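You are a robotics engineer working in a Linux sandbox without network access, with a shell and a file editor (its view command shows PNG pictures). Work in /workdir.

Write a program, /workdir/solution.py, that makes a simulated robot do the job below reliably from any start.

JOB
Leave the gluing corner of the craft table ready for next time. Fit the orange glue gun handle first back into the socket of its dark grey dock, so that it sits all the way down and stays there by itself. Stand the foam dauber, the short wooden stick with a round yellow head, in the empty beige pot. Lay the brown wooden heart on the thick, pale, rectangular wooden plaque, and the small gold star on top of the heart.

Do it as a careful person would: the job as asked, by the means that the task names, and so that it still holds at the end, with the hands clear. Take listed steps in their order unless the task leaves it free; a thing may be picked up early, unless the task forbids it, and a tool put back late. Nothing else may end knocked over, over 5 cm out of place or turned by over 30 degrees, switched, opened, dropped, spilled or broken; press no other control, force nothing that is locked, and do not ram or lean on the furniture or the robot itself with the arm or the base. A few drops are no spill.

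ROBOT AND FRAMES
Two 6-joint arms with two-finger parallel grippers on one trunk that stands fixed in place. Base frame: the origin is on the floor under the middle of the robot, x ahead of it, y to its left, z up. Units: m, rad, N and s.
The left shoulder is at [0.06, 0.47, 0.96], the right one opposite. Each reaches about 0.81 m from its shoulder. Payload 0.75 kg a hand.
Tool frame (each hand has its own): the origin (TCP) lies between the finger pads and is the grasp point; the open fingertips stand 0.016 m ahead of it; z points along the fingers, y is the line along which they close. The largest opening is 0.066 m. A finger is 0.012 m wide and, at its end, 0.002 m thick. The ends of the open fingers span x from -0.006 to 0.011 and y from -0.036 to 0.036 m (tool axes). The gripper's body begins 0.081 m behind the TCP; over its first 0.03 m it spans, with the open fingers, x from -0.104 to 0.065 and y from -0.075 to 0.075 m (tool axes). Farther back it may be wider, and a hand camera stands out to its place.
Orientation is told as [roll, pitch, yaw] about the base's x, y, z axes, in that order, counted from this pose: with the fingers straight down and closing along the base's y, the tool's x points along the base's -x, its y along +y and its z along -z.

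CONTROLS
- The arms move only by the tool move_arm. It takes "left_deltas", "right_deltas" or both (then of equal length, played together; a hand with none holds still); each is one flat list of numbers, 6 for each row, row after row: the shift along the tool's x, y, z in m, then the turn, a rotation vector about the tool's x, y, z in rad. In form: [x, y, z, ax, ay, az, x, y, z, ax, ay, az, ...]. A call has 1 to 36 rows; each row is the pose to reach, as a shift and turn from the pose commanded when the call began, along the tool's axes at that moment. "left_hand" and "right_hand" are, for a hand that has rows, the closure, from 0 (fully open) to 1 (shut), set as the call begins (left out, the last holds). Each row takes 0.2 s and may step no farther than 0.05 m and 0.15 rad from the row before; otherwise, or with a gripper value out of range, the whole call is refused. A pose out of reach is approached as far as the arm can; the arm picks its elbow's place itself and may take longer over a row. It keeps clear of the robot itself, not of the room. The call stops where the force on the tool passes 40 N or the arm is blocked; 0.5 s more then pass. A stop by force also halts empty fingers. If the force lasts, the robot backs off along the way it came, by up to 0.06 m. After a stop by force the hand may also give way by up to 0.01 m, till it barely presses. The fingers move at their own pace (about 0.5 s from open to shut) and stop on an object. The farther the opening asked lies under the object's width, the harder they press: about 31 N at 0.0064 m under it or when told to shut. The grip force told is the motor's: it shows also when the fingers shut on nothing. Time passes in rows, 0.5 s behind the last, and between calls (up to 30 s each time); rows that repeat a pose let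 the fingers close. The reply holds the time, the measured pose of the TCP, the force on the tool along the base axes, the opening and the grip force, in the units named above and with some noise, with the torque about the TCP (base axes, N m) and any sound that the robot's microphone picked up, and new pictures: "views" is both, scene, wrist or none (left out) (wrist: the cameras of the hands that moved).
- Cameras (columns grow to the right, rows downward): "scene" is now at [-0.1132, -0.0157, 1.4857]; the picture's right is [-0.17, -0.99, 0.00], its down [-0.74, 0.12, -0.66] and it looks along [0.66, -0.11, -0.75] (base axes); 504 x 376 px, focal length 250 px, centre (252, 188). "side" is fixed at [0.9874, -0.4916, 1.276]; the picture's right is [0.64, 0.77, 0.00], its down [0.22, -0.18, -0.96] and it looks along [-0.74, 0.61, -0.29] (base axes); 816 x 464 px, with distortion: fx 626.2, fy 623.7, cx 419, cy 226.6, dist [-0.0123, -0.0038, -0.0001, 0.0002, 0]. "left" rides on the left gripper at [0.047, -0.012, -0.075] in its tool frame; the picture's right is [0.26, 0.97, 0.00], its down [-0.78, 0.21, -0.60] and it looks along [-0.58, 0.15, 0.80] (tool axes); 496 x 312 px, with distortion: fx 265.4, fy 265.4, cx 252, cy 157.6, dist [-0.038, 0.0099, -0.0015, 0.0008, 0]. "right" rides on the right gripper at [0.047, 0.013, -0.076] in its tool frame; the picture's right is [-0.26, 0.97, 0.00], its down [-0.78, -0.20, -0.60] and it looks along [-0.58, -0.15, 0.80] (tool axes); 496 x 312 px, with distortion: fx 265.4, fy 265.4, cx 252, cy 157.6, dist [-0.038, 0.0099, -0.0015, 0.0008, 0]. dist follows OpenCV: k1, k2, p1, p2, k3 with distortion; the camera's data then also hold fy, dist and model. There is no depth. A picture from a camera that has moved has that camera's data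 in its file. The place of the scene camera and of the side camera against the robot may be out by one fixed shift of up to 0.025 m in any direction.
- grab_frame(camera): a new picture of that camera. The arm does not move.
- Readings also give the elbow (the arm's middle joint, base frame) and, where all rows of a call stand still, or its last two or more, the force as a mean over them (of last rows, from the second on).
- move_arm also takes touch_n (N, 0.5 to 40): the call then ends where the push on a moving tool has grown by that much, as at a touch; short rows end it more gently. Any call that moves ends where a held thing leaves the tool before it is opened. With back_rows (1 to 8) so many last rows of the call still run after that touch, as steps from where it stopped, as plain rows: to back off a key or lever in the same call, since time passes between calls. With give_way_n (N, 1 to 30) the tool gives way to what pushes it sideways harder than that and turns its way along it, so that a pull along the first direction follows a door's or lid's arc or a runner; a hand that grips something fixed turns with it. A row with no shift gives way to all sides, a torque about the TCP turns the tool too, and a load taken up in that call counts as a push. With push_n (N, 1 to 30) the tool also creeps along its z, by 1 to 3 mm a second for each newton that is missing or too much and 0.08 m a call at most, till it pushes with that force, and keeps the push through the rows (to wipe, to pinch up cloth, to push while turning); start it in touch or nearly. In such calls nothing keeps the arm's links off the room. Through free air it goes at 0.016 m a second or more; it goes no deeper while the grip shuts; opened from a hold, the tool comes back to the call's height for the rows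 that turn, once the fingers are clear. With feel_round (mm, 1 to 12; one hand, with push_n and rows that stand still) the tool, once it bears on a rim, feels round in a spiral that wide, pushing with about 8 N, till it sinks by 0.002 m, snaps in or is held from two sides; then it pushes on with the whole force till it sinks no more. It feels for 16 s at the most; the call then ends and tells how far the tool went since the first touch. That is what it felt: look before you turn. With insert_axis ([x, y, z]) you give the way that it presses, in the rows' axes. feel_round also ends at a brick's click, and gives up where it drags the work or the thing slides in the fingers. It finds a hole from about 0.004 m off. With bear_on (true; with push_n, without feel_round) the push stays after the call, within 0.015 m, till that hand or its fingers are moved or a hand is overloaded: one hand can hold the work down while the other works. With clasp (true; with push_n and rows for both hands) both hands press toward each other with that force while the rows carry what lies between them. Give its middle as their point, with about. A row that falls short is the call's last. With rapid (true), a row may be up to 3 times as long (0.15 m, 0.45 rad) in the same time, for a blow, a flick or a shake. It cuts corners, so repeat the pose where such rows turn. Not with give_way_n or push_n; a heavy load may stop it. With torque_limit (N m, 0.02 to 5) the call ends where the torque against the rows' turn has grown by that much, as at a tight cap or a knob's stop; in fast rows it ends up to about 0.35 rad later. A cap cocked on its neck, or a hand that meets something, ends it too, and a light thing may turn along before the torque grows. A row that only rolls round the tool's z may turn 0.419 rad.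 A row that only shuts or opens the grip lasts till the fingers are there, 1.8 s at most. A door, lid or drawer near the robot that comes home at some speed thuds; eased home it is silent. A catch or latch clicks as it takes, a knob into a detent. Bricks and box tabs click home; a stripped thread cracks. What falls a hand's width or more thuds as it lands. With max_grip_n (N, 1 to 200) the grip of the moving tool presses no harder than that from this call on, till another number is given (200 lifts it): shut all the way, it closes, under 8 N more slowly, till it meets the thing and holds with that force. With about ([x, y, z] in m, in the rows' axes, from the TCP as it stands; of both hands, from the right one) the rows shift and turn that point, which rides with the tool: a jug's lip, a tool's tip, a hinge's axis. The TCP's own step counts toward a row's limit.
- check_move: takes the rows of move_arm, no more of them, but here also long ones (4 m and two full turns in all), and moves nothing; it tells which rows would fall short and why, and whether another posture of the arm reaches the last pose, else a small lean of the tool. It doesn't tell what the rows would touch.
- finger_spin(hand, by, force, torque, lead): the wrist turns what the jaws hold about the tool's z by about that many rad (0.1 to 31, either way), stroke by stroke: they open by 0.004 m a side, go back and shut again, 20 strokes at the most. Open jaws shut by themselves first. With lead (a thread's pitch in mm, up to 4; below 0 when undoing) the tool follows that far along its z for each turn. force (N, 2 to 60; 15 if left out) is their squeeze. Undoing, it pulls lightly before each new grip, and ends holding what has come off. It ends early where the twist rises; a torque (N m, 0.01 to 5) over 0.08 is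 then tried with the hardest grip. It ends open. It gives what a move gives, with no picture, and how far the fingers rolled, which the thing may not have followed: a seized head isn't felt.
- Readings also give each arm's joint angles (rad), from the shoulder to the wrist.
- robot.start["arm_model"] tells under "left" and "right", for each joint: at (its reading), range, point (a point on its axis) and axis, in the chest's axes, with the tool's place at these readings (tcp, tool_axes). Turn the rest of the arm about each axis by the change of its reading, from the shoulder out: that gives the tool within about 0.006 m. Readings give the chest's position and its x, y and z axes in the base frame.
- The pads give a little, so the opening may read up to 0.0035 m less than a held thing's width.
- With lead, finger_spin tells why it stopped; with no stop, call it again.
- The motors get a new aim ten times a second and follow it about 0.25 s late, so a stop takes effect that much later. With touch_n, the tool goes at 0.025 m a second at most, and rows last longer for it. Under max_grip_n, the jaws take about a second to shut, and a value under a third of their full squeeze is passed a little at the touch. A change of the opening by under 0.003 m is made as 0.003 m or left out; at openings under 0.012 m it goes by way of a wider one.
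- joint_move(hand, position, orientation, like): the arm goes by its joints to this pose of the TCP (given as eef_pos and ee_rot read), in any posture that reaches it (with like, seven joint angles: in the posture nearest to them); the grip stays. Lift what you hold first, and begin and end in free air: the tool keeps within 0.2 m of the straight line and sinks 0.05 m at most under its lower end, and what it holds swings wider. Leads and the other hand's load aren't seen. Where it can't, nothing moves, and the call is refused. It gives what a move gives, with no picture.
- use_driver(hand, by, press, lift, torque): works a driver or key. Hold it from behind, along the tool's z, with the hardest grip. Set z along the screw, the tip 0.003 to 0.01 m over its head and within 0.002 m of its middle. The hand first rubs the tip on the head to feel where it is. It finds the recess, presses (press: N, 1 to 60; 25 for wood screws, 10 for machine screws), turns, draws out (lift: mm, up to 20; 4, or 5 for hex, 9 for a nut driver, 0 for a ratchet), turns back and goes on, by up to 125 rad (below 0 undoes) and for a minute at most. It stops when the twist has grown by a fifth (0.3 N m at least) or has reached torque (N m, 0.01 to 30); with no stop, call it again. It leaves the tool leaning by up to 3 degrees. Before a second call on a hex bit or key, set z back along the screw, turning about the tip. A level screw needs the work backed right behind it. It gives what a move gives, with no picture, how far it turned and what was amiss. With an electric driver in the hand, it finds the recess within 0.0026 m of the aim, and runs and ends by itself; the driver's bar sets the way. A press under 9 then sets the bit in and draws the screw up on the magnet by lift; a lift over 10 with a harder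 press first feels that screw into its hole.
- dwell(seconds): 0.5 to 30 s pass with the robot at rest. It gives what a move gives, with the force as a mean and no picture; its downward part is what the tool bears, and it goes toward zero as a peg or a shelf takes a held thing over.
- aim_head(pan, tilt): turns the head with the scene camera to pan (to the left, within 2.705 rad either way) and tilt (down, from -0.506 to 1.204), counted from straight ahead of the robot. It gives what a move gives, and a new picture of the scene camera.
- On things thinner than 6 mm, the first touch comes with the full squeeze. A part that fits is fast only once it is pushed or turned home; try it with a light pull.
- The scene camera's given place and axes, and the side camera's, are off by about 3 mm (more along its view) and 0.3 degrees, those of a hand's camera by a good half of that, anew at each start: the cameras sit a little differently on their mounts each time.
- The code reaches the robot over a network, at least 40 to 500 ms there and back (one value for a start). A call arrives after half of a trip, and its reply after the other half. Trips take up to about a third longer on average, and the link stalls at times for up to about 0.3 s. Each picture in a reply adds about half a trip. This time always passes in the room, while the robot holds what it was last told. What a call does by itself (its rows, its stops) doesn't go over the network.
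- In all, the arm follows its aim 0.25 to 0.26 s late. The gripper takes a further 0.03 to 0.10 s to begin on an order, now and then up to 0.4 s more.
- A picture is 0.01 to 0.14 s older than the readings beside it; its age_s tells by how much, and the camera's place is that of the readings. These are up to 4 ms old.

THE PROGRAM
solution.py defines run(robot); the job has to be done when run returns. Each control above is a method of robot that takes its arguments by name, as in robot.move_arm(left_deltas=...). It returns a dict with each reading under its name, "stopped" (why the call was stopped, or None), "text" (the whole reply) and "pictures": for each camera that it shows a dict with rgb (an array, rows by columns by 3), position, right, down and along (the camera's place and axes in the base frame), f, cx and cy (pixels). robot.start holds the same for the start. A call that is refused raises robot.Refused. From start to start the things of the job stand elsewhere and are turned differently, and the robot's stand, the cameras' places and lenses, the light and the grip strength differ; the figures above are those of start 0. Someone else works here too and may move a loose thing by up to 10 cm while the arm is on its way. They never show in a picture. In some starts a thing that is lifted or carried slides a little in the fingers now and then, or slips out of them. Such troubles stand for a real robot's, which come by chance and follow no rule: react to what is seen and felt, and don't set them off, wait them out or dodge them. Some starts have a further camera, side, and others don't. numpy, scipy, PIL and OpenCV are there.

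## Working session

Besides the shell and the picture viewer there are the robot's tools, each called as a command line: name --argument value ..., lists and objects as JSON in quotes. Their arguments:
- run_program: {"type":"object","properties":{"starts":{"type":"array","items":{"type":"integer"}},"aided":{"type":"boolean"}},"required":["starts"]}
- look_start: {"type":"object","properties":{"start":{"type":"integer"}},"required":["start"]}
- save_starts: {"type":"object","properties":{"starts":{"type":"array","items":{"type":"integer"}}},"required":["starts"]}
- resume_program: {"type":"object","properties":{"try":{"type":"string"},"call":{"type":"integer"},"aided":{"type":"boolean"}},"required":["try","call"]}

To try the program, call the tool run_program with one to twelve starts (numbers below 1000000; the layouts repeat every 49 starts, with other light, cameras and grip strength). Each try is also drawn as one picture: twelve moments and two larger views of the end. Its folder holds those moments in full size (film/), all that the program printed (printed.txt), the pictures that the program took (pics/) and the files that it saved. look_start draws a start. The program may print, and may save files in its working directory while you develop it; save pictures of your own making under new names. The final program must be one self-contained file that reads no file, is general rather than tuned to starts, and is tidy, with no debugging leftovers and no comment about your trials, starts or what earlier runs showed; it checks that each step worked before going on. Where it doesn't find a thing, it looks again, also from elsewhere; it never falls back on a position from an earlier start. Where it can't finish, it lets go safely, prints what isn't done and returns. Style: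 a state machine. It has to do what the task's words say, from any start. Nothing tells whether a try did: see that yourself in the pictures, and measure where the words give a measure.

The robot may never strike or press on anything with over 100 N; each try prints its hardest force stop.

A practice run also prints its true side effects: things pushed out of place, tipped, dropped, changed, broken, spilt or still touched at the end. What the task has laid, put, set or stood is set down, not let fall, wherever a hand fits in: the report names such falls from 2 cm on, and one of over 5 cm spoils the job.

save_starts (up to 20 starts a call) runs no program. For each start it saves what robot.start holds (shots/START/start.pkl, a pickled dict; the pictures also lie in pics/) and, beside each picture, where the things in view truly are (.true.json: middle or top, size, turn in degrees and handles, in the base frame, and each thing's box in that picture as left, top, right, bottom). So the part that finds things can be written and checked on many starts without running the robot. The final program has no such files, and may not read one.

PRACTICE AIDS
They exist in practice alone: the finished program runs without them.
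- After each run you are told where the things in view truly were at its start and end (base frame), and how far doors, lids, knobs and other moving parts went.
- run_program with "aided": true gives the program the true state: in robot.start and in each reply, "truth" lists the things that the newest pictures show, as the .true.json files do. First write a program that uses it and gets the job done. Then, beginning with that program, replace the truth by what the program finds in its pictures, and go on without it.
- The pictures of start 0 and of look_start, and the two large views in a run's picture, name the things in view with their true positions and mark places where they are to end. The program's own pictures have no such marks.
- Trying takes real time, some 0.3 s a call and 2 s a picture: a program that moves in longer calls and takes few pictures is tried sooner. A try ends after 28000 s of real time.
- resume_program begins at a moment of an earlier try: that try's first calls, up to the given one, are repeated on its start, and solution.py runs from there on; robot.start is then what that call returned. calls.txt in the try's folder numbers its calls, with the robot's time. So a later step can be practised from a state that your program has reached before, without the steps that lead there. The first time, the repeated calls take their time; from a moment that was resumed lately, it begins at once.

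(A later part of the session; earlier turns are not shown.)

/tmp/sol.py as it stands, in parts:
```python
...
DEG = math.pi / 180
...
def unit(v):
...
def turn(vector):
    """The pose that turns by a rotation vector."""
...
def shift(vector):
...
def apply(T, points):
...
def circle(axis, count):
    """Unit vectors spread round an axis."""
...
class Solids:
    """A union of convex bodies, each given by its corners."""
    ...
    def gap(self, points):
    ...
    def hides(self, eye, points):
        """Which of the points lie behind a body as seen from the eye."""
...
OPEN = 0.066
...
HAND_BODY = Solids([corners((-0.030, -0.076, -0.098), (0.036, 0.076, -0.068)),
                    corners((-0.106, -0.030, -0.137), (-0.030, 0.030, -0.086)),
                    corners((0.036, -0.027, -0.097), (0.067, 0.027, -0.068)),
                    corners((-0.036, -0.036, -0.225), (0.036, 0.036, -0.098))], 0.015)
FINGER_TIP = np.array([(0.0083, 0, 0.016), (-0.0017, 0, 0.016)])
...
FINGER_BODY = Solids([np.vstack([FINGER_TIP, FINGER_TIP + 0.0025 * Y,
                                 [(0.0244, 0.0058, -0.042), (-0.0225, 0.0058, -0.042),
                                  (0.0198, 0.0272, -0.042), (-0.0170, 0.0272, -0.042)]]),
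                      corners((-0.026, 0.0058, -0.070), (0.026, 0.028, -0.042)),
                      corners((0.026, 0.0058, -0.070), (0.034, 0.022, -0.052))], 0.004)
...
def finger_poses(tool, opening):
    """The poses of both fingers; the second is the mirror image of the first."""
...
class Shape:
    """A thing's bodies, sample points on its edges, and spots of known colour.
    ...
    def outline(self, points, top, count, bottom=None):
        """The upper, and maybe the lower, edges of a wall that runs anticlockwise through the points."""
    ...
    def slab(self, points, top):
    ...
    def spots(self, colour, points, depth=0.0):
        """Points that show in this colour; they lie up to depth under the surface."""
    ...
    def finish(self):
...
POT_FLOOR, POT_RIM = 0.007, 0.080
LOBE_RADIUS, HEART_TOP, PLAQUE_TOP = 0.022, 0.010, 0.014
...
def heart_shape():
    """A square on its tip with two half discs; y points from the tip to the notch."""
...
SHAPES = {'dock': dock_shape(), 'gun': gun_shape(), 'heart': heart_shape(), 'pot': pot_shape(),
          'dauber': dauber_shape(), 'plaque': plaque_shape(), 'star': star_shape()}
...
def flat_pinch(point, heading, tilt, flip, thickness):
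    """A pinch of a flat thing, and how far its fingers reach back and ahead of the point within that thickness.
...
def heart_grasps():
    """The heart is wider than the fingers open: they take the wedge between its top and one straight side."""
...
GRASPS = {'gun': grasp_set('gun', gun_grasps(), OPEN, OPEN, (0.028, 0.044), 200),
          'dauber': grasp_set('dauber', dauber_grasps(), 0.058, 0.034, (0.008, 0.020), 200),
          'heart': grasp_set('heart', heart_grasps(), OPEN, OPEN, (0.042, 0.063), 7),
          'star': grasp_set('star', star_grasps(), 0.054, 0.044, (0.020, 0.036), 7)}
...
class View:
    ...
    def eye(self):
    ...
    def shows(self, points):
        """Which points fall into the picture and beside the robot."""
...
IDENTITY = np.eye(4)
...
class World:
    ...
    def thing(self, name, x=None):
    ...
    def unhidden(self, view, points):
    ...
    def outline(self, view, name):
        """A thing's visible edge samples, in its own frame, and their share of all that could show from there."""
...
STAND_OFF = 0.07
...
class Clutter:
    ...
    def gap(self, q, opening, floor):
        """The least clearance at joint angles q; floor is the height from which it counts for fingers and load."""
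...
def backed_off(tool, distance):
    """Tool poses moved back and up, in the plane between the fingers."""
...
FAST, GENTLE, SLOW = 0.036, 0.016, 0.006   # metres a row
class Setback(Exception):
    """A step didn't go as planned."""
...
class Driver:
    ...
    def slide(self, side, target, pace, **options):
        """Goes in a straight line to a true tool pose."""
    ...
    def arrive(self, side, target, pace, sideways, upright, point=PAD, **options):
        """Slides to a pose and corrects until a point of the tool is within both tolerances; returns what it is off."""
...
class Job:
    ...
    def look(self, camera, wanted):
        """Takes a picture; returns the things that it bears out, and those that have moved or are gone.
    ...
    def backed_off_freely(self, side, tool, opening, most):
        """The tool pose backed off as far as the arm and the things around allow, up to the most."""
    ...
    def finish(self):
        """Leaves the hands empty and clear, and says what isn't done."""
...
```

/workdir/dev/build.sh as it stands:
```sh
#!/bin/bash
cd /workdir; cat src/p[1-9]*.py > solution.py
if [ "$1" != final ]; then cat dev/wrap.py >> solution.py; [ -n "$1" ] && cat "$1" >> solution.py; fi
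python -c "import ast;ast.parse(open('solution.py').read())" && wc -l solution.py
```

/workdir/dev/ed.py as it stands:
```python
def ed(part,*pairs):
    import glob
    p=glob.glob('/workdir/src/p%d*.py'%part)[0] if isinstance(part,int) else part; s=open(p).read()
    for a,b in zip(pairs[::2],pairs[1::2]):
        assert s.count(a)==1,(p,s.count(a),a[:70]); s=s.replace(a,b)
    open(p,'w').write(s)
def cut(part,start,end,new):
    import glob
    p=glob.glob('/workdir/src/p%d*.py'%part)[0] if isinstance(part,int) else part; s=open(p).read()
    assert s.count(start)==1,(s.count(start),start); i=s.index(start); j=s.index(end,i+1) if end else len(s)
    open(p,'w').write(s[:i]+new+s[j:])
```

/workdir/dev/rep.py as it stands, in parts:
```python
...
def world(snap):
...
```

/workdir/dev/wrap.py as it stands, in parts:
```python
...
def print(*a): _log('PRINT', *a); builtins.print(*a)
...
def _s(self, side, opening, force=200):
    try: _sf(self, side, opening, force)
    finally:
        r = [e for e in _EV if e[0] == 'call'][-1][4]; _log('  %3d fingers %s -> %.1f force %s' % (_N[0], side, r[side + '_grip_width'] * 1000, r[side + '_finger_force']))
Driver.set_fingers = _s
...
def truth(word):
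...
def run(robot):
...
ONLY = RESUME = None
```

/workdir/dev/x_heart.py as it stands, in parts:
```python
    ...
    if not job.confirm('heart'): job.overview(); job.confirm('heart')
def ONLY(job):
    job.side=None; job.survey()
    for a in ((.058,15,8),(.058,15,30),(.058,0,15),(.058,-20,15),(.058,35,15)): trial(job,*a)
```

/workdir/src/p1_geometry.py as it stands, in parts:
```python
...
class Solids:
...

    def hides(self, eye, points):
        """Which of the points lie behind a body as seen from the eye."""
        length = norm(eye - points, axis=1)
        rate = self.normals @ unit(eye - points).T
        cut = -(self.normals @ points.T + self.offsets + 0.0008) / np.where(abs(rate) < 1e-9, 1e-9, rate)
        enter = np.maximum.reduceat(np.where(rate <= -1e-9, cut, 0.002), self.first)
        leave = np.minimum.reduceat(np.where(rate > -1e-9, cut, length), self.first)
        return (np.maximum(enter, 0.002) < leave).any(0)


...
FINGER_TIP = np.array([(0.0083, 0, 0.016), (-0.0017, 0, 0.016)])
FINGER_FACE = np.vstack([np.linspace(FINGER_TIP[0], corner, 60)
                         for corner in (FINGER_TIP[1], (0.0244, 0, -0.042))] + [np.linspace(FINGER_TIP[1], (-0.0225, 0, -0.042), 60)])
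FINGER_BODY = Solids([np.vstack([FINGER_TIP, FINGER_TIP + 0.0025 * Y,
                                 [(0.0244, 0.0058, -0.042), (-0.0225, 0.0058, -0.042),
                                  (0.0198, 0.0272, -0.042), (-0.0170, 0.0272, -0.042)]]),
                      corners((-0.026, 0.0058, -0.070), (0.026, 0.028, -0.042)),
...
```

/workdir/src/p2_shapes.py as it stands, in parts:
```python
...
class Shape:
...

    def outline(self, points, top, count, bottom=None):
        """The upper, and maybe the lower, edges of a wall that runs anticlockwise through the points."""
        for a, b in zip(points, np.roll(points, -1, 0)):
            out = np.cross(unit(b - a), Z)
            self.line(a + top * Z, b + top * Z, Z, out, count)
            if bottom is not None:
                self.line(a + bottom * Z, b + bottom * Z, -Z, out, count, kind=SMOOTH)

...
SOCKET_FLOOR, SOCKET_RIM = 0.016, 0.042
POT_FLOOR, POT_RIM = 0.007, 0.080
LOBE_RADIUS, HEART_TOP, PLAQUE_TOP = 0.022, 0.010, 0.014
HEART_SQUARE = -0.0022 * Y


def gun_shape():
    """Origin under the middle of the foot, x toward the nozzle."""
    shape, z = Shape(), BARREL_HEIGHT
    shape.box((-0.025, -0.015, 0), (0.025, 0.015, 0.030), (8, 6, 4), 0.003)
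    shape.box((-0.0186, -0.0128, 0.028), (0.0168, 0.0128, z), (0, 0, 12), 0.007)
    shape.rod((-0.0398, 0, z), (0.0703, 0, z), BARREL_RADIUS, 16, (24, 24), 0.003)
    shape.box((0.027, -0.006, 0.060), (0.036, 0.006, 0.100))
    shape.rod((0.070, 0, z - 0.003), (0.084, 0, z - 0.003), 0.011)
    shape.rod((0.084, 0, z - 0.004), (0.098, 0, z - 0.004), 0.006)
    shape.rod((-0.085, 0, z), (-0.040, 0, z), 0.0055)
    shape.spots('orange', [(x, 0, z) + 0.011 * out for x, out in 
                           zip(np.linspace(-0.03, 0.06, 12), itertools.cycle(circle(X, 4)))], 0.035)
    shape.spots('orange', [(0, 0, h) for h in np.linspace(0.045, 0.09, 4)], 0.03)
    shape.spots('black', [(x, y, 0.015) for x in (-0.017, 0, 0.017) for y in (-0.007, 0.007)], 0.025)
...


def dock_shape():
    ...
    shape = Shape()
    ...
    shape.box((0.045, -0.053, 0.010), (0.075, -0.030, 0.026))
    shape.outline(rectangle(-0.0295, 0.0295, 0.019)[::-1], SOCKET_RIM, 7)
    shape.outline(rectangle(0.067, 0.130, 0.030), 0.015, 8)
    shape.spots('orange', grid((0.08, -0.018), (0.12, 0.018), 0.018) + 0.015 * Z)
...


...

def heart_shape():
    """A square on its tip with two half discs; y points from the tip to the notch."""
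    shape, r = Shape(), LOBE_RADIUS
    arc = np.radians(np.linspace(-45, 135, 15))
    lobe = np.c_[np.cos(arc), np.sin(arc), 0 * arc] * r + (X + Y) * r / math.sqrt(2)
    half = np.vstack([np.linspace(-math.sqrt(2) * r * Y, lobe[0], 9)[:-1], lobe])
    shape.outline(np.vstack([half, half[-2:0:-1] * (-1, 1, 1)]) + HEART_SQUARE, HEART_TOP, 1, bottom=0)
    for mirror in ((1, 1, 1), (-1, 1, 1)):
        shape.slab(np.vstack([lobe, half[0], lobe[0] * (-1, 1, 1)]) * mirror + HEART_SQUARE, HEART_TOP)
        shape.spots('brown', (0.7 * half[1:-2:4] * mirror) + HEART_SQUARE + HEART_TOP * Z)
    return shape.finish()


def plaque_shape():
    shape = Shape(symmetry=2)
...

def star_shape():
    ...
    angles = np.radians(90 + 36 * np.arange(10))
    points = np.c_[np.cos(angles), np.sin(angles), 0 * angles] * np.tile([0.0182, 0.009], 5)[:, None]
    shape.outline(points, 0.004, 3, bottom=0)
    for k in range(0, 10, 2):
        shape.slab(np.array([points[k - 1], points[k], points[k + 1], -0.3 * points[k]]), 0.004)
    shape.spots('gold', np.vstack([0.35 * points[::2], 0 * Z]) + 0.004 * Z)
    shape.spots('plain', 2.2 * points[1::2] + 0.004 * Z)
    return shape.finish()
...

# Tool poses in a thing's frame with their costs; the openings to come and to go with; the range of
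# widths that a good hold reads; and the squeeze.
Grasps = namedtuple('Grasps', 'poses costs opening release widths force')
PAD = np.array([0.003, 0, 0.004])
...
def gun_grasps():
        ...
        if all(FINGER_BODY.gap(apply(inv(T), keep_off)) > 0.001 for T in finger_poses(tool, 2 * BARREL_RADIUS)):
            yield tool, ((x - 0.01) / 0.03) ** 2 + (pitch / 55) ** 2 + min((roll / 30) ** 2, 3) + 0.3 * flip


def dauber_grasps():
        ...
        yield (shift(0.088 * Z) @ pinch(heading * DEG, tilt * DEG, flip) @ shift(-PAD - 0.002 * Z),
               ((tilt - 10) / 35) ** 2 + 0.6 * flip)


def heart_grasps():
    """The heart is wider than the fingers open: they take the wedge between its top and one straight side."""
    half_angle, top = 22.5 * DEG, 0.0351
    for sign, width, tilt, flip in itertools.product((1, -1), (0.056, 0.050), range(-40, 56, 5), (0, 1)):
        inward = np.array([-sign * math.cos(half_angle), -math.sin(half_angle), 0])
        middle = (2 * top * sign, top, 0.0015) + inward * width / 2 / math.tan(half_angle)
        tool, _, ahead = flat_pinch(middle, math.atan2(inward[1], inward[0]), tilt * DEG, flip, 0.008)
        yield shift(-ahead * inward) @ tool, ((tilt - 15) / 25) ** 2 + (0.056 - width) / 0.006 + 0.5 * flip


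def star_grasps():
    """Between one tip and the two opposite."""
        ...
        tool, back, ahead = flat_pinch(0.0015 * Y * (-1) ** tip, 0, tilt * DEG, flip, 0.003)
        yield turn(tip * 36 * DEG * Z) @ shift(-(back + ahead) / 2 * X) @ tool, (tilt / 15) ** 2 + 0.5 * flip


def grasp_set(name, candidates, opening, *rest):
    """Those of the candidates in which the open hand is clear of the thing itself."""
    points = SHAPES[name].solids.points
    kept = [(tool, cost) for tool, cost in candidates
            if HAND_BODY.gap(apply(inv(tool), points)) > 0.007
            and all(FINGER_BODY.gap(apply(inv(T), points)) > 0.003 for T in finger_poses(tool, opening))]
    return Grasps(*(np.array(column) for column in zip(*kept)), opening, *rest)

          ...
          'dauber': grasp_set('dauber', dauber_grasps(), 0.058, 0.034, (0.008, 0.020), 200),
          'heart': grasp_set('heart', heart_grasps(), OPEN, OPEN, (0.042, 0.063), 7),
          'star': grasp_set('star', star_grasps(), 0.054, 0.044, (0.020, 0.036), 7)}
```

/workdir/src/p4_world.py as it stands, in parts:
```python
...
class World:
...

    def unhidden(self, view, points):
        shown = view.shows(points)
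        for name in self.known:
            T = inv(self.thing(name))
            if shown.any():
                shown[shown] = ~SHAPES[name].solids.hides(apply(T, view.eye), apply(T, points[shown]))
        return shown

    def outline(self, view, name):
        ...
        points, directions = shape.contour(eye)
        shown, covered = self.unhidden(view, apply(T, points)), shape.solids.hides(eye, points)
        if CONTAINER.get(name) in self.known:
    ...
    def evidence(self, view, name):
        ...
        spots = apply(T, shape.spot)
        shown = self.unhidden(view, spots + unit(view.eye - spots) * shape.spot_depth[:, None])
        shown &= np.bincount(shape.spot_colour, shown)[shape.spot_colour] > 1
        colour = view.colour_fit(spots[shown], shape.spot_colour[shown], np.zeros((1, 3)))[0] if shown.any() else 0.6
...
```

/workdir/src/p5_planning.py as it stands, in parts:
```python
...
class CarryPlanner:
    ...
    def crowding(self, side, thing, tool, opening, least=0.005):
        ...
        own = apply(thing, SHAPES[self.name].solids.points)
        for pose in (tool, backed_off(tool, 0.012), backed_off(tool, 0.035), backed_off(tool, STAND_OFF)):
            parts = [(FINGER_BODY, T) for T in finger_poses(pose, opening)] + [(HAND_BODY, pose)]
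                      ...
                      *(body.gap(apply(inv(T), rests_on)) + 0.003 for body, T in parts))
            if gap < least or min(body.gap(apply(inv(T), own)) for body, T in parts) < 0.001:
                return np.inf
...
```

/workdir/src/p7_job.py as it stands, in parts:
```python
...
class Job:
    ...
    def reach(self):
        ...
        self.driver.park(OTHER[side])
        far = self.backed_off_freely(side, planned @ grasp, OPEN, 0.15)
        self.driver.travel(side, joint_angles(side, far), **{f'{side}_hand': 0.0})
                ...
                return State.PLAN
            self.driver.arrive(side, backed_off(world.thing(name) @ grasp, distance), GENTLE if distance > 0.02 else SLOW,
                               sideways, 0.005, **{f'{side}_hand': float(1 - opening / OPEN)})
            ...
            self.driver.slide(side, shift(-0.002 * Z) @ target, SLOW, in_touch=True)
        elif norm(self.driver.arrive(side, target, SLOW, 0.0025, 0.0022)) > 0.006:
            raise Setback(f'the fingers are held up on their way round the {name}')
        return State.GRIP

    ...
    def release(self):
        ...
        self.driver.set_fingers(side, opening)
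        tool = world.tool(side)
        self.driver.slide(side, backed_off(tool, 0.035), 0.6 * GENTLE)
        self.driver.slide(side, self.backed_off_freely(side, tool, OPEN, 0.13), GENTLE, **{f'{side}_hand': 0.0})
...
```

View /tmp/v.png

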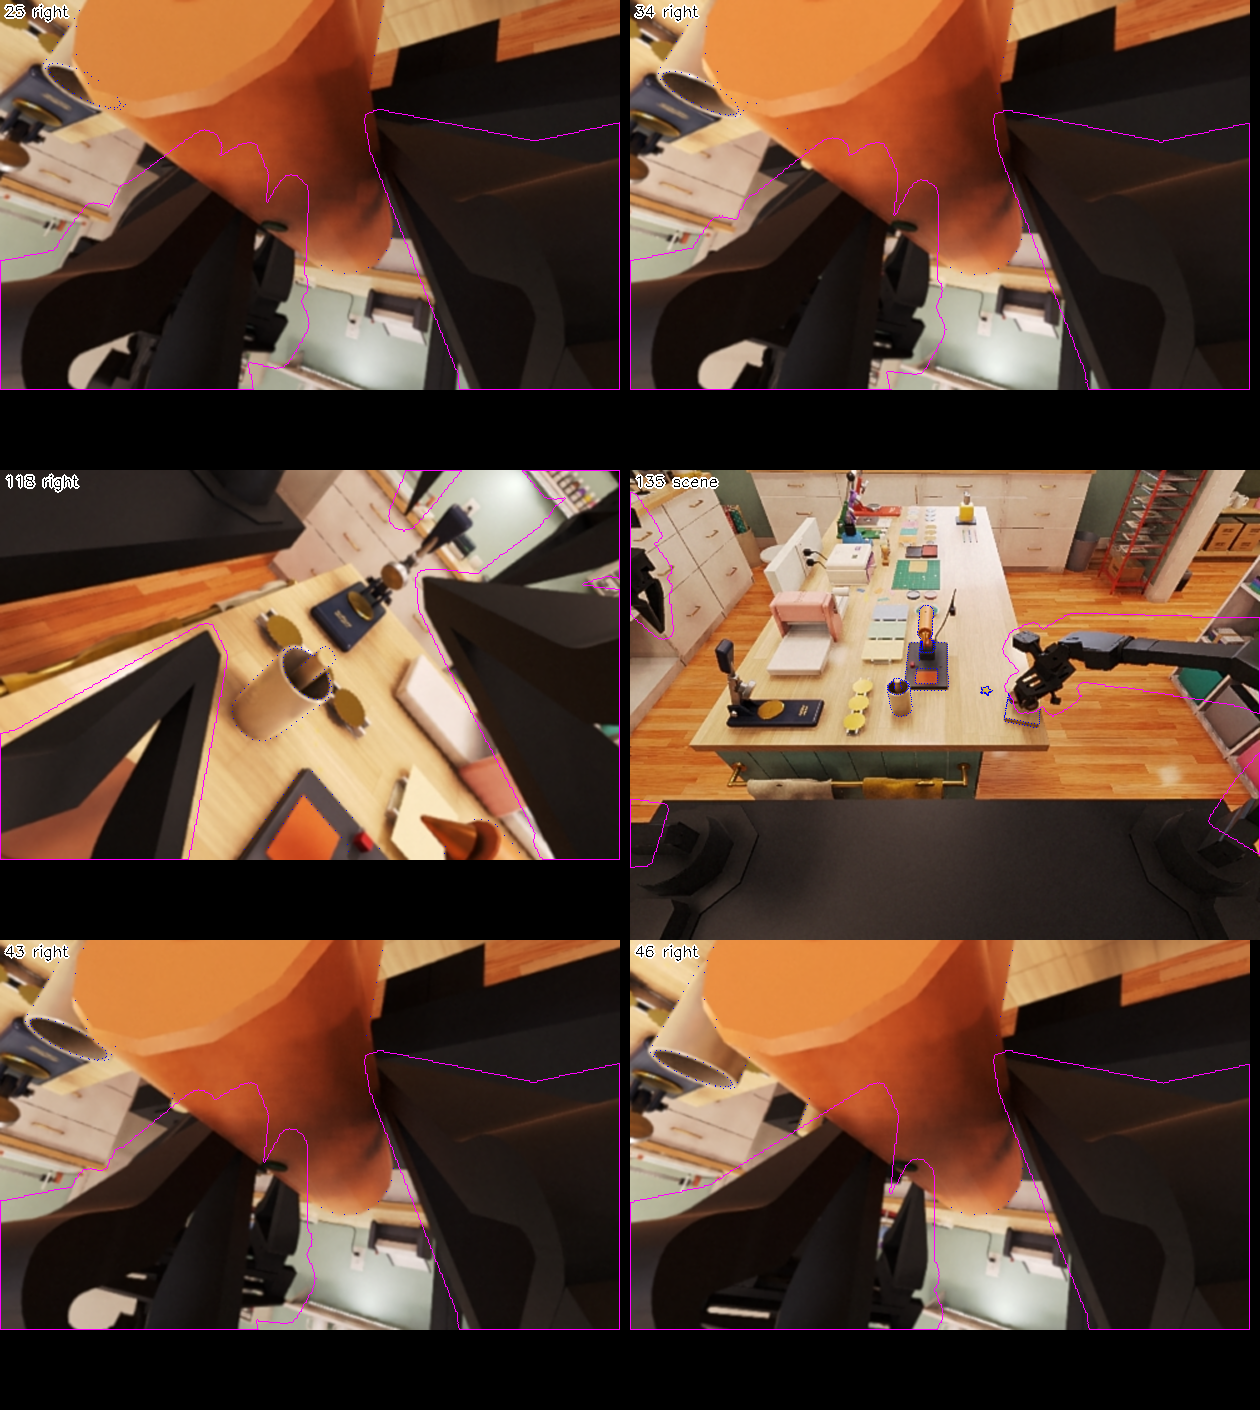

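```bash
cd /workdir/dev; cat > /tmp/e.py <<'E'
from ed import *
ed(1,'''    def hides(self, eye, points):
        """Which of the points lie behind a body as seen from the eye."""''','''    def hides(self, eye, points, margin=-0.0008):
        """Which of the points lie behind a body, grown by the margin, as seen from the eye."""''',
 '''self.offsets + 0.0008) / np''','''self.offsets - margin) / np''',
 '''FINGER_FACE = np.vstack([np.linspace(FINGER_TIP[0], corner, 60)
                         for corner in (FINGER_TIP[1], (0.0244, 0, -0.042))] + [np.linspace(FINGER_TIP[1], (-0.0225, 0, -0.042), 60)])''',
 '''FINGER_ROOT = np.array([(0.0244, 0, -0.042), (-0.0225, 0, -0.042)])
FINGER_FACE = np.vstack([np.linspace(*FINGER_TIP, 20), *np.linspace(FINGER_TIP, FINGER_ROOT, 60)])''',
 '''FINGER_BODY = Solids([np.vstack([FINGER_TIP, FINGER_TIP + 0.0025 * Y,
                                 [(0.0244, 0.0058, -0.042), (-0.0225, 0.0058, -0.042),
                                  (0.0198, 0.0272, -0.042), (-0.0170, 0.0272, -0.042)]]),''',
 '''FINGER_BODY = Solids([np.vstack([FINGER_TIP, FINGER_TIP + 0.0025 * Y, FINGER_ROOT + 0.0058 * Y,
                                 [(0.0198, 0.0272, -0.042), (-0.0170, 0.0272, -0.042)]]),''')
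ed(2,'''    def outline(self, points, top, count, bottom=None):''','''    def outline(self, points, top, spacing, bottom=None):''',
 '''            out = np.cross(unit(b - a), Z)
''','''            out, count = np.cross(unit(b - a), Z), math.ceil(norm(b - a) / spacing)
''','SOCKET_RIM, 7)','SOCKET_RIM, 0.007)','0.015, 8)','0.015, 0.008)',
 'POT_FLOOR, POT_RIM = 0.007, 0.080','POT_FLOOR, POT_RIM = 0.004, 0.080',
 '''LOBE_RADIUS, HEART_TOP, PLAQUE_TOP = 0.022, 0.010, 0.014
HEART_SQUARE = -0.0022 * Y
''','''HEART_TOP, PLAQUE_TOP, STAR_TOP = 0.010, 0.014, 0.004
HALF_HEART = np.array([(0, -34.4, 0), (35.9, 4.2, 0), (37.4, 8, 0), (38.3, 12.5, 0), (37.6, 16.8, 0), (30.6, 29.6, 0),
                       (26.2, 33.1, 0), (21, 34.6, 0), (15.5, 33.3, 0), (0, 23, 0)]) / 1000
''',
 '''    shape.spots('orange', [(x, 0, z) + 0.011 * out for x, out in 
                           zip(np.linspace(-0.03, 0.06, 12), itertools.cycle(circle(X, 4)))], 0.035)''',
 '''    on_axis = np.linspace((-0.03, 0, z), (0.06, 0, z), 12)
    shape.spots('orange', on_axis + 0.011 * np.tile(circle(X, 4), (3, 1)), 0.035)''',
 "np.tile([0.0182, 0.009], 5)","np.tile([0.0192, 0.0087], 5)","shape.outline(points, 0.004, 3, bottom=0)","shape.outline(points, STAR_TOP, 0.005, bottom=0)",
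 "-0.3 * points[k]]), 0.004)","-0.3 * points[k]]), STAR_TOP)","0 * Z]) + 0.004 * Z)","0 * Z]) + STAR_TOP * Z)","2.2 * points[1::2] + 0.004 * Z","2.3 * points[1::2] + STAR_TOP * Z")
cut(2,'def heart_shape','def plaque_shape','''def heart_shape():
    """The y axis points from the tip to the notch."""
    shape = Shape()
    shape.outline(np.vstack([HALF_HEART, HALF_HEART[-2:0:-1] * (-1, 1, 1)]), HEART_TOP, 0.005, bottom=0)
    for half in (HALF_HEART, HALF_HEART * (-1, 1, 1)):
        shape.slab(half, HEART_TOP)
        shape.spots('brown', 0.7 * np.vstack([half[[1, 4, 6]], np.linspace(half[0], half[1], 4)[:3]]) + HEART_TOP * Z)
    return shape.finish()


''')
cut(2,'def heart_grasps','def star_grasps','''def heart_grasps():
    """The heart is as wide as the fingers open. They take the slim wedge between a lobe and the side opposite."""
    for sign, tilt, flip in itertools.product((1, -1), range(-35, 46, 5), (0, 1)):
        inward, middle = np.array([-sign * math.sin(35 * DEG), math.cos(35 * DEG), 0]), (0.0075 * sign, 0.0037, 0.0015)
        tool, _, ahead = flat_pinch(middle, math.atan2(inward[1], inward[0]), tilt * DEG, flip, 0.008)
        yield shift(-ahead * inward) @ tool, ((tilt - 10) / 22) ** 2 + 0.5 * flip, -0.018 * inward


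''')
ed(2,'''# Tool poses in a thing's frame with their costs; the openings to come and to go with; the range of
# widths that a good hold reads; and the squeeze.
Grasps = namedtuple('Grasps', 'poses costs opening release widths force')''',
'''# Tool poses in a thing's frame, their costs, and the shifts from which the fingers slide in level;
# the openings to come and to go with; the range of widths that a good hold reads; and the squeeze.
Grasps = namedtuple('Grasps', 'poses costs entries opening release widths force')''',
 "min((roll / 30) ** 2, 3) + 0.3 * flip\n","min((roll / 30) ** 2, 3) + 0.3 * flip, 0 * X\n",
 "((tilt - 10) / 35) ** 2 + 0.6 * flip)","((tilt - 10) / 35) ** 2 + 0.6 * flip, 0 * X)",
 "@ tool, (tilt / 15) ** 2 + 0.5 * flip\n","@ tool, (tilt / 15) ** 2 + 0.5 * flip, 0 * X\n")
cut(2,'    kept = [(tool, cost)','    return Grasps(','''    kept = [(tool, cost, entry) for tool, cost, entry in candidates
            if HAND_BODY.gap(apply(inv(tool), points)) > 0.007
            and all(FINGER_BODY.gap(apply(inv(T), points - entry)) > 0.0025 for T in finger_poses(tool, opening))]
''')
ed(2,"OPEN, OPEN, (0.042, 0.063), 7)","OPEN, OPEN, (0.050, 0.067), 20)")
ed(2,'''def grasp_set(''','''def entry_pose(name, thing, tool):
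    """The pose at which the open fingers come down beside a thing, to hold it with the tool at the given pose."""
    grasps, grasp = GRASPS[name], inv(thing) @ tool
    nearest = norm(grasps.poses[:, :3, :3] - grasp[:3, :3], axis=(1, 2)).argmin()
    return shift(thing[:3, :3] @ grasps.entries[nearest]) @ tool


def grasp_set(''')
ed(4,'''    def unhidden(self, view, points):
        shown = view.shows(points)
        for name in self.known:
            T = inv(self.thing(name))
            if shown.any():
                shown[shown] = ~SHAPES[name].solids.hides(apply(T, view.eye), apply(T, points[shown]))
''','''    def unhidden(self, view, points, owner=None):
        """Which points of a thing, or of the table, show. A held thing is near the camera and gets a margin."""
        shown = view.shows(points)
        for name in self.known:
            T, margin = inv(self.thing(name)), 0.003 if self.holder.get(name) == view.camera and name != owner else -0.0008
            if shown.any():
                shown[shown] = ~SHAPES[name].solids.hides(apply(T, view.eye), apply(T, points[shown]), margin)
''','self.unhidden(view, apply(T, points)), shape','self.unhidden(view, apply(T, points), name), shape','shape.spot_depth[:, None])\n','shape.spot_depth[:, None], name)\n')
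ed(5,'''        for pose in (tool, backed_off(tool, 0.012), backed_off(tool, 0.035), backed_off(tool, STAND_OFF)):''',
'''        entry = entry_pose(self.name, thing, tool)
        for pose in (tool, *(backed_off(entry, distance) for distance in (0.004, 0.015, 0.035, STAND_OFF))):''',
'''            if gap < least or min(body.gap(apply(inv(T), own)) for body, T in parts) < 0.001:''',
'''            if gap < least or pose is not tool and min(body.gap(apply(inv(T), own)) for body, T in parts) < 0.001:''')
ed(7,'''        far = self.backed_off_freely(side, planned @ grasp, OPEN, 0.15)''','''        entry = entry_pose(name, IDENTITY, grasp)
        far = self.backed_off_freely(side, planned @ entry, OPEN, 0.15)''',
 "backed_off(world.thing(name) @ grasp, distance), GENTLE","backed_off(world.thing(name) @ entry, distance), GENTLE",
 '''        elif norm(self.driver.arrive(side, target, SLOW, 0.0025, 0.0022)) > 0.006:
            raise Setback(f'the fingers are held up on their way round the {name}')
''','''        elif norm(self.driver.arrive(side, world.thing(name) @ entry, SLOW, 0.0025, 0.0022)) > 0.006:
            raise Setback(f'the fingers are held up on their way round the {name}')
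        if name == 'heart':
            self.look(side, {name})
            self.driver.arrive(side, world.thing(name) @ grasp, SLOW, 0.003, 0.0022)
''',
 '''        tool = world.tool(side)
        self.driver.slide(side, backed_off(tool, 0.035), 0.6 * GENTLE)''','''        tool = entry_pose(name, world.thing(name), world.tool(side))
        if name == 'heart':
            self.driver.slide(side, shift(0.002 * Z) @ tool, SLOW)
        self.driver.slide(side, backed_off(tool, 0.035), 0.6 * GENTLE)''')
E
PYTHONPATH=. python /tmp/e.py && cd .. && dev/build.sh && cd dev && cat lib.py | head -20 && python - <<'E'
from lib import *
g=GRASPS['heart']; print({k:len(v.poses) for k,v in GRASPS.items()})
P=SHAPES['heart'].solids.points
import scipy.spatial as ss
dense=np.vstack([np.linspace(a,b,60) for h in (HALF_HEART,HALF_HEART*(-1,1,1)) for a,b in zip(h,h[1:])]); dense=np.vstack([dense+z*Z for z in (0,.002,.004,.006,.008,.01)])
for T,c,e in list(zip(g.poses,g.costs,g.entries))[:34:4]:
    print('tilt %.0f'%(math.acos(-T[2,2])/DEG),round(c,1),[[round(FINGER_BODY.gap(apply(inv(F),dense-k*e))*1000,1) for F in finger_poses(T,OPEN)] for k in (-.3,0,.3,.6,1)])
E
cat fake.py | head -40
```

```text
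1942 solution.py
import sys,pickle,json,glob,os,time,types
sys.dont_write_bytecode=True
def source(upto=9): return ''.join(open(f).read() for f in sorted(glob.glob('/workdir/src/p[1-%d]*.py'%upto)))
open('/tmp/sol.py','w').write(source()); sys.path.insert(0,'/tmp')
import sol; from sol import *
np.set_printoptions(precision=3,suppress=True,linewidth=200)
NAMES={'gun':'glue gun','dock':'glue dock','dauber':'foam dauber','pot':'stir stick pot','heart':'wooden heart','plaque':'pine plaque','star':'star charm'}
def truth_poses(things):
    T={t['name']:t for t in things}; o={}
    for k,n in NAMES.items():
        if n not in T: continue
        t=T[n]; c=np.array(t.get('centre',t.get('top'))); a=math.radians(t['yaw']); z=t['foot_top_z'][0] if k!='dock' else .86
        if k in('gun','dock'): a-=math.pi/2
        o[k]=shift(np.r_[c[:2],z])@turn(a*Z)@shift({'gun':-.0065*X,'star':-.0015*Y}.get(k,0*X))
    return o
def load(s):
    d=pickle.load(open(f'/workdir/shots/{s}/start.pkl','rb')); th=[]
    for f in glob.glob(f'/workdir/shots/{s}/pics/*.true.json'): th+=json.load(open(f))['things']
    return d,truth_poses(th)
{'gun': 1124, 'dauber': 432, 'heart': 68, 'star': 340}
tilt 35 4.2 [[np.float64(1.6), np.float64(0.7)], [np.float64(2.2), np.float64(1.2)], [np.float64(2.9), np.float64(1.8)], [np.float64(3.5), np.float64(2.4)], [np.float64(4.4), np.float64(4.2)]]
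tilt 25 2.5 [[np.float64(1.3), np.float64(0.3)], [np.float64(2.0), np.float64(0.9)], [np.float64(2.6), np.float64(1.5)], [np.float64(3.3), np.float64(2.2)], [np.float64(4.2), np.float64(4.4)]]
tilt 15 1.3 [[np.float64(1.1), np.float64(0.1)], [np.float64(1.8), np.float64(0.7)], [np.float64(2.4), np.float64(1.3)], [np.float64(3.1), np.float64(2.3)], [np.float64(3.9), np.float64(4.9)]]
tilt 5 0.5 [[np.float64(0.9), np.float64(-0.1)], [np.float64(1.5), np.float64(0.5)], [np.float64(2.1), np.float64(1.1)], [np.float64(2.8), np.float64(2.3)], [np.float64(3.7), np.float64(5.2)]]
tilt 5 0.1 [[np.float64(0.6), np.float64(-0.2)], [np.float64(1.4), np.float64(0.3)], [np.float64(2.0), np.float64(0.8)], [np.float64(2.5), np.float64(2.4)], [np.float64(3.4), np.float64(5.4)]]
tilt 15 0.1 [[np.float64(0.6), np.float64(-0.3)], [np.float64(1.1), np.float64(0.1)], [np.float64(1.9), np.float64(0.7)], [np.float64(2.4), np.float64(2.0)], [np.float64(3.2), np.float64(5.3)]]
tilt 25 0.5 [[np.float64(0.5), np.float64(-0.4)], [np.float64(1.2), np.float64(0.1)], [np.float64(1.8), np.float64(0.6)], [np.float64(2.3), np.float64(1.9)], [np.float64(3.1), np.float64(4.9)]]
tilt 35 1.3 [[np.float64(0.6), np.float64(-0.3)], [np.float64(1.2), np.float64(0.2)], [np.float64(1.8), np.float64(0.7)], [np.float64(2.3), np.float64(1.9)], [np.float64(3.0), np.float64(4.7)]]
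tilt 45 2.5 [[np.float64(0.6), np.float64(-0.3)], [np.float64(1.1), np.float64(0.1)], [np.float64(1.6), np.float64(0.6)], [np.float64(2.2), np.float64(1.8)], [np.float64(3.0), np.float64(4.6)]]
# kinematic dry run with perfect sight
import sys,os; sys.path.insert(0,'/workdir/dev')
from lib import load,np,pickle,time
os.makedirs('/tmp/fake',exist_ok=True); os.chdir('/tmp/fake'); sys.path.insert(0,'/workdir')
import solution as S
from solution import *
class Robot:
    class Refused(Exception): pass
    def __init__(s,n):
        s.start,s.W=load(n); s.st={k:v for k,v in s.start.items() if k!='pictures'}; s.T={h:read_pose(s.st,h) for h in SIDES}; s.held={}; s.st['text']=''; s.rows=0
    def aim_head(s,**k): return dict(s.st)
    def grab_frame(s,camera):
        p=dict(s.start['pictures'][camera])
        if camera!='scene':
            C=s.T[camera]@J.world.mount[camera]; p.update(position=C[:3,3],right=C[:3,0],down=C[:3,1],along=C[:3,2])
        return dict(s.st,pictures={camera:p})
    def move_arm(s,**k):
        for h in SIDES:
            if h+'_deltas' not in k: continue
            d=np.reshape(k[h+'_deltas'],(-1,6)); assert len(d)<=36; e=np.diff(np.vstack([np.zeros(6),d]),axis=0); s.rows+=len(d)
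            assert norm(e[:,:3],axis=1).max()<.05 and norm(e[:,3:],axis=1).max()<.15,e
            s.st['time']+=.2*len(d)+.5
            s.T[h]=s.T[h]@nudge(IDENTITY,d[-1]); T=s.T[h]
            s.st[h+'_eef_pos']=T[:3,3]; s.st[h+'_ee_rot']=Rotation.from_matrix((T@FINGERS_DOWN)[:3,:3]).as_euler('xyz')
            if h in s.held: s.W[s.held[h][0]]=T@s.held[h][1]
            if h+'_hand' in k:
                w=OPEN*(1-k[h+'_hand']); s.held.pop(h,None)
                if w==0: n=J.step.thing; w=np.mean(GRASPS[n].widths); s.held[h]=(n,inv(T)@s.W[n])
                s.st[h+'_grip_width']=w
            if 'views' in k: return s.grab_frame('scene' if k['views']=='scene' else h)
        return dict(s.st)
def see(self,view,wanted,fallen=()):
    self.prepare(view); seen=set()
    for n in SHAPES:
        if n not in self.known and view.camera=='scene': self.put(n,R.W[n],NEWLY_FOUND)
    for n in self.known:
        if self.outline(view,n)[2]>.15: seen.add(n)
    if view.camera=='scene': self.overview=view
    return seen
S._see=see; S.Lag.at=lambda s,h:0*h
```

```bash
cd /workdir/dev; python - <<'E'
from ed import *
cut(2,'def heart_grasps','def star_grasps','''def heart_grasps():
    """The heart is as wide as the fingers open. They take the slim wedge between a lobe and the side opposite."""
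    for sign, tilt, flip in itertools.product((1, -1), range(-35, 46, 5), (0, 1)):
        heading, middle = (90 + 35 * sign) * DEG, (0.0078 * sign, 0.0039, 0.0015)
        tool, _, ahead = flat_pinch(middle, heading, tilt * DEG, flip, 0.008)
        inward, leftward, _ = turn(heading * Z)[:3, :3].T
        yield (shift(-ahead * inward) @ tool, ((tilt - 10) / 22) ** 2 + 0.5 * flip,
               -0.022 * inward + 0.002 * sign * leftward)


''')
ed('wrap.py',"""r[side + '_grip_width'] * 1000, r[side + '_finger_force']))""","""r[side + '_grip_width'] * 1000, r[side + '_finger_force']), *(truth({'gun': 'glue gun', 'dauber': 'foam', 'heart': 'heart', 'star': 'star'}[_JOB[0].step.thing]) if _JOB[0].step else []))""",
"""    try:
        if ONLY""","""    _JOB.append(job)
    try:
        if ONLY""")
open('x_flat.py','w').write('''def ONLY(job):
    job.given_up |= {'gun', 'dauber'}; job.run()
''')
E
python - <<'E'
from lib import *
g=GRASPS['heart']; print({k:len(v.poses) for k,v in GRASPS.items()})
dense=np.vstack([np.linspace(a,b,60) for h in (HALF_HEART,HALF_HEART*(-1,1,1)) for a,b in zip(h,h[1:])]); dense=np.vstack([dense+z*Z for z in (0,.002,.004,.006,.008,.01)])
for T,c,e in list(zip(g.poses,g.costs,g.entries))[1:68:9]:
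    print('tilt %.0f'%(math.acos(-T[2,2])/DEG),round(c,1),[[float(round(FINGER_BODY.gap(apply(inv(F),dense-k*e))*1000,1)) for F in finger_poses(T,OPEN)] for k in (-.3,0,.3,.6,1)])
E
cd ..; dev/build.sh; sed -n 41,70p dev/fake.py; timeout 500 python dev/fake.py 1 2>&1 | tail -5
```

```text
{'gun': 1124, 'dauber': 432, 'heart': 68, 'star': 340}
tilt 35 4.7 [[1.3, 0.5], [1.4, 1.9], [1.6, 3.2], [2.4, 4.5], [5.3, 6.3]]
tilt 10 0.8 [[0.0, 0.7], [1.4, 0.9], [2.6, 1.2], [4.0, 2.5], [5.7, 6.2]]
tilt 10 0.5 [[0.4, -0.3], [0.5, 1.0], [0.7, 2.1], [2.6, 3.4], [6.9, 5.0]]
tilt 35 1.3 [[-0.4, 0.4], [0.9, 0.5], [2.1, 0.6], [3.2, 2.3], [4.9, 6.2]]
tilt 30 3.8 [[0.4, 1.1], [1.8, 1.3], [3.1, 1.5], [4.4, 2.5], [6.2, 5.6]]
tilt 5 0.5 [[0.7, -0.1], [0.8, 1.2], [1.2, 2.5], [2.6, 3.9], [6.5, 5.6]]
tilt 15 0.6 [[-0.3, 0.3], [0.8, 0.4], [2.1, 0.5], [3.2, 2.3], [4.9, 6.6]]
tilt 40 1.9 [[0.3, -0.5], [0.4, 0.8], [0.5, 2.0], [2.2, 3.3], [6.0, 4.8]]
1945 solution.py
def bare(s,name):
    G=grid(*WORK_AREA,.025)+TABLE*Z; L=apply(inv(s.thing('dock')),G)
    return list(G[(L[:,1]<.25)&(L[:,1]>-.1)&(L[:,0]<.29)&(L[:,0]>-.03)])
World.bare_spots=bare
for n in map(int,sys.argv[1:]):
    R=Robot(n); J=Job(R); S._N[0]=0; t=time.time(); S._log('=====',n); J.run(); print(n,'calls',S._N[0],'pics',sum(e[0]=='pic' for e in S._EV),'robot %.0fs cpu %.0fs'%(R.st['time'],time.time()-t)); S._EV.clear()
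    ~~~~~~~~~~~~~~~~~~~~~~~^^^^^^^^^^^^^^^^^^^^^^^^^
  File "/workdir/solution.py", line 1880, in _s
    r = [e for e in _EV if e[0] == 'call'][-1][4]; _log('  %3d fingers %s -> %.1f force %s' % (_N[0], side, r[side + '_grip_width'] * 1000, r[side + '_finger_force']), *(truth({'gun': 'glue gun', 'dauber': 'foam', 'heart': 'heart', 'star': 'star'}[_JOB[0].step.thing]) if _JOB[0].step else []))
                                                                                                                                                                                                                                                                                ~~~~^^^
IndexError: list index out of range
```

```bash
cd /workdir; sed -i 's/J=Job(R); /J=Job(R); S._JOB[:]=[J]; /' dev/fake.py; timeout 500 python dev/fake.py 1 2>&1 | tail -5 && dev/build.sh dev/x_flat.py
```

```text
The gluing corner is ready.
1 calls 161 pics 64 robot 279s cpu 11s
1947 solution.py
```

run_program --starts '[1,7]' --aided true

```text
start 1: the program ran to its end; ended at 96 s after 31 calls; force stops 0; side effects: none; picture: runs/011_start1/film.png
truly, at the start (base frame, m): glue gun middle [0.57, -0.053, 0.928], turned -180.0 degrees; glue dock top [0.62, 0.1, 0.876], turned -90.0 degrees; foam dauber middle [0.418, 0.08, 0.91], turned 73.0 degrees; stir stick pot middle [0.43, 0.19, 0.9], turned 114.0 degrees; wooden heart middle [0.357, -0.005, 0.865], turned 161.0 degrees; pine plaque middle [0.373, -0.137, 0.867], turned 178.0 degrees; star charm middle [0.626, -0.121, 0.862], turned -43.0 degrees; gold foil seal middle [0.36, 0.27, 0.874], turned -180.0 degrees; gold foil seal middle [0.42, 0.27, 0.874], turned -180.0 degrees; foil seal rack middle [0.42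, 0.27, 0.867], turned -180.0 degrees; gold foil seal middle [0.48, 0.27, 0.874], turned -180.0 degrees; glue gun dock power switch middle [0.56, 0.141, 0.879], slid to 0.0 (shut 0.0, open 0.012); glue gun trigger middle [0.57, -0.027, 0.938], turned to -0.0 degrees (shut 0.0, open 15.0); glue gun dock middle [0.58, 0.1, 0.881], turned -90.0 degrees; seal embosser lever middle [0.39, 0.515, 0.993], turned to -0.0 degrees (shut 0.0, open 55.0)
truly, at the end (base frame, m): glue gun middle [0.57, -0.053, 0.928], turned -180.0 degrees; glue dock top [0.62, 0.1, 0.876], turned -90.0 degrees; foam dauber middle [0.418, 0.08, 0.91], turned 73.0 degrees; stir stick pot middle [0.43, 0.19, 0.9], turned 114.0 degrees; wooden heart middle [0.358, 0.094, 0.865], turned 155.0 degrees; pine plaque middle [0.373, -0.137, 0.867], turned 178.0 degrees; star charm middle [0.626, -0.121, 0.862], turned -43.0 degrees; seal embosser lever middle [0.39, 0.515, 0.993], turned to -0.0 degrees (shut 0.0, open 55.0); seal embosser middle [0.39, 0.47, 0.888], turned 0.0 degrees; gold foil seal middle [0.36, 0.27, 0.874], turned -180.0 degrees; gold foil seal middle [0.42, 0.27, 0.874], turned -180.0 degrees; foil seal rack middle [0.42, 0.27, 0.867], turned -180.0 degrees; gold foil seal middle [0.48, 0.27, 0.874], turned -180.0 degrees
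truly, parts that move: glue gun dock power switch slides from 0 (shut) to 12 (open) mm: 0 at the start, 0 to 0 on the way, 0 at the end; glue gun trigger turns from 0 (shut) to 15 (open) degrees: -0 at the start, -0 to -0 on the way, -0 at the end; seal embosser lever turns from 0 (shut) to 55 (open) degrees: -0 at the start, -0 to -0 on the way, -0 at the end
GRIP: the fingers have shut to 0.000 m, which does not fit the heart
Not done: the glue gun in its dock; the foam dauber in the pot; the heart on the plaque; the star on the heart.
calls 31 real 97s

start 7: the program ran to its end; ended at 237 s after 101 calls; force stops 0; side effects: none; picture: runs/011_start7/film.png
truly, at the start (base frame, m): glue gun middle [0.57, -0.054, 0.928], turned 180.0 degrees; glue dock top [0.62, 0.1, 0.876], turned -90.0 degrees; foam dauber middle [0.385, 0.104, 0.91], turned -28.0 degrees; stir stick pot middle [0.384, 0.183, 0.9], turned 57.0 degrees; wooden heart middle [0.347, 0.027, 0.865], turned 172.0 degrees; pine plaque middle [0.385, -0.114, 0.867], turned -35.0 degrees; star charm middle [0.474, -0.126, 0.862], turned -106.0 degrees; gold foil seal middle [0.36, 0.27, 0.874], turned 180.0 degrees; gold foil seal middle [0.42, 0.27, 0.874], turned 180.0 degrees; foil seal rack middle [0.42, 0.27, 0.867], turned 180.0 degrees; gold foil seal middle [0.48, 0.27, 0.874], turned 180.0 degrees; glue gun trigger middle [0.57, -0.028, 0.938], turned to -0.0 degrees (shut 0.0, open 15.0); glue gun dock power switch middle [0.56, 0.141, 0.879], slid to 0.0 (shut 0.0, open 0.012); glue gun dock middle [0.58, 0.1, 0.881], turned -90.0 degrees; seal embosser lever middle [0.39, 0.515, 0.993], turned to -0.0 degrees (shut 0.0, open 55.0); seal embosser middle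 [0.39, 0.47, 0.888], turned 0.0 degrees
truly, at the end (base frame, m): glue gun middle [0.57, -0.054, 0.928], turned 180.0 degrees; glue dock top [0.62, 0.1, 0.876], turned -90.0 degrees; foam dauber middle [0.385, 0.104, 0.91], turned -28.0 degrees; stir stick pot middle [0.384, 0.183, 0.9], turned 57.0 degrees; wooden heart middle [0.386, -0.114, 0.879], turned 145.0 degrees; pine plaque middle [0.385, -0.114, 0.867], turned -35.0 degrees; star charm middle [0.384, -0.116, 0.886], turned -78.0 degrees; seal embosser lever middle [0.39, 0.515, 0.993], turned to -0.0 degrees (shut 0.0, open 55.0); seal embosser middle [0.39, 0.47, 0.888], turned 0.0 degrees; gold foil seal middle [0.36, 0.27, 0.874], turned 180.0 degrees; gold foil seal middle [0.42, 0.27, 0.874], turned 180.0 degrees; foil seal rack middle [0.42, 0.27, 0.867], turned 180.0 degrees; gold foil seal middle [0.48, 0.27, 0.874], turned 180.0 degrees
truly, parts that move: glue gun trigger turns from 0 (shut) to 15 (open) degrees: -0 at the start, -0 to -0 on the way, -0 at the end; glue gun dock power switch slides from 0 (shut) to 12 (open) mm: 0 at the start, 0 to 0 on the way, 0 at the end; seal embosser lever turns from 0 (shut) to 55 (open) degrees: -0 at the start, -0 to -0 on the way, -0 at the end
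GRIP: the fingers have shut to 0.040 m, which does not fit the star
GRIP: the fingers have shut to 0.049 m, which does not fit the star
Not done: the glue gun in its dock; the foam dauber in the pot.
calls 101 real 284s
```

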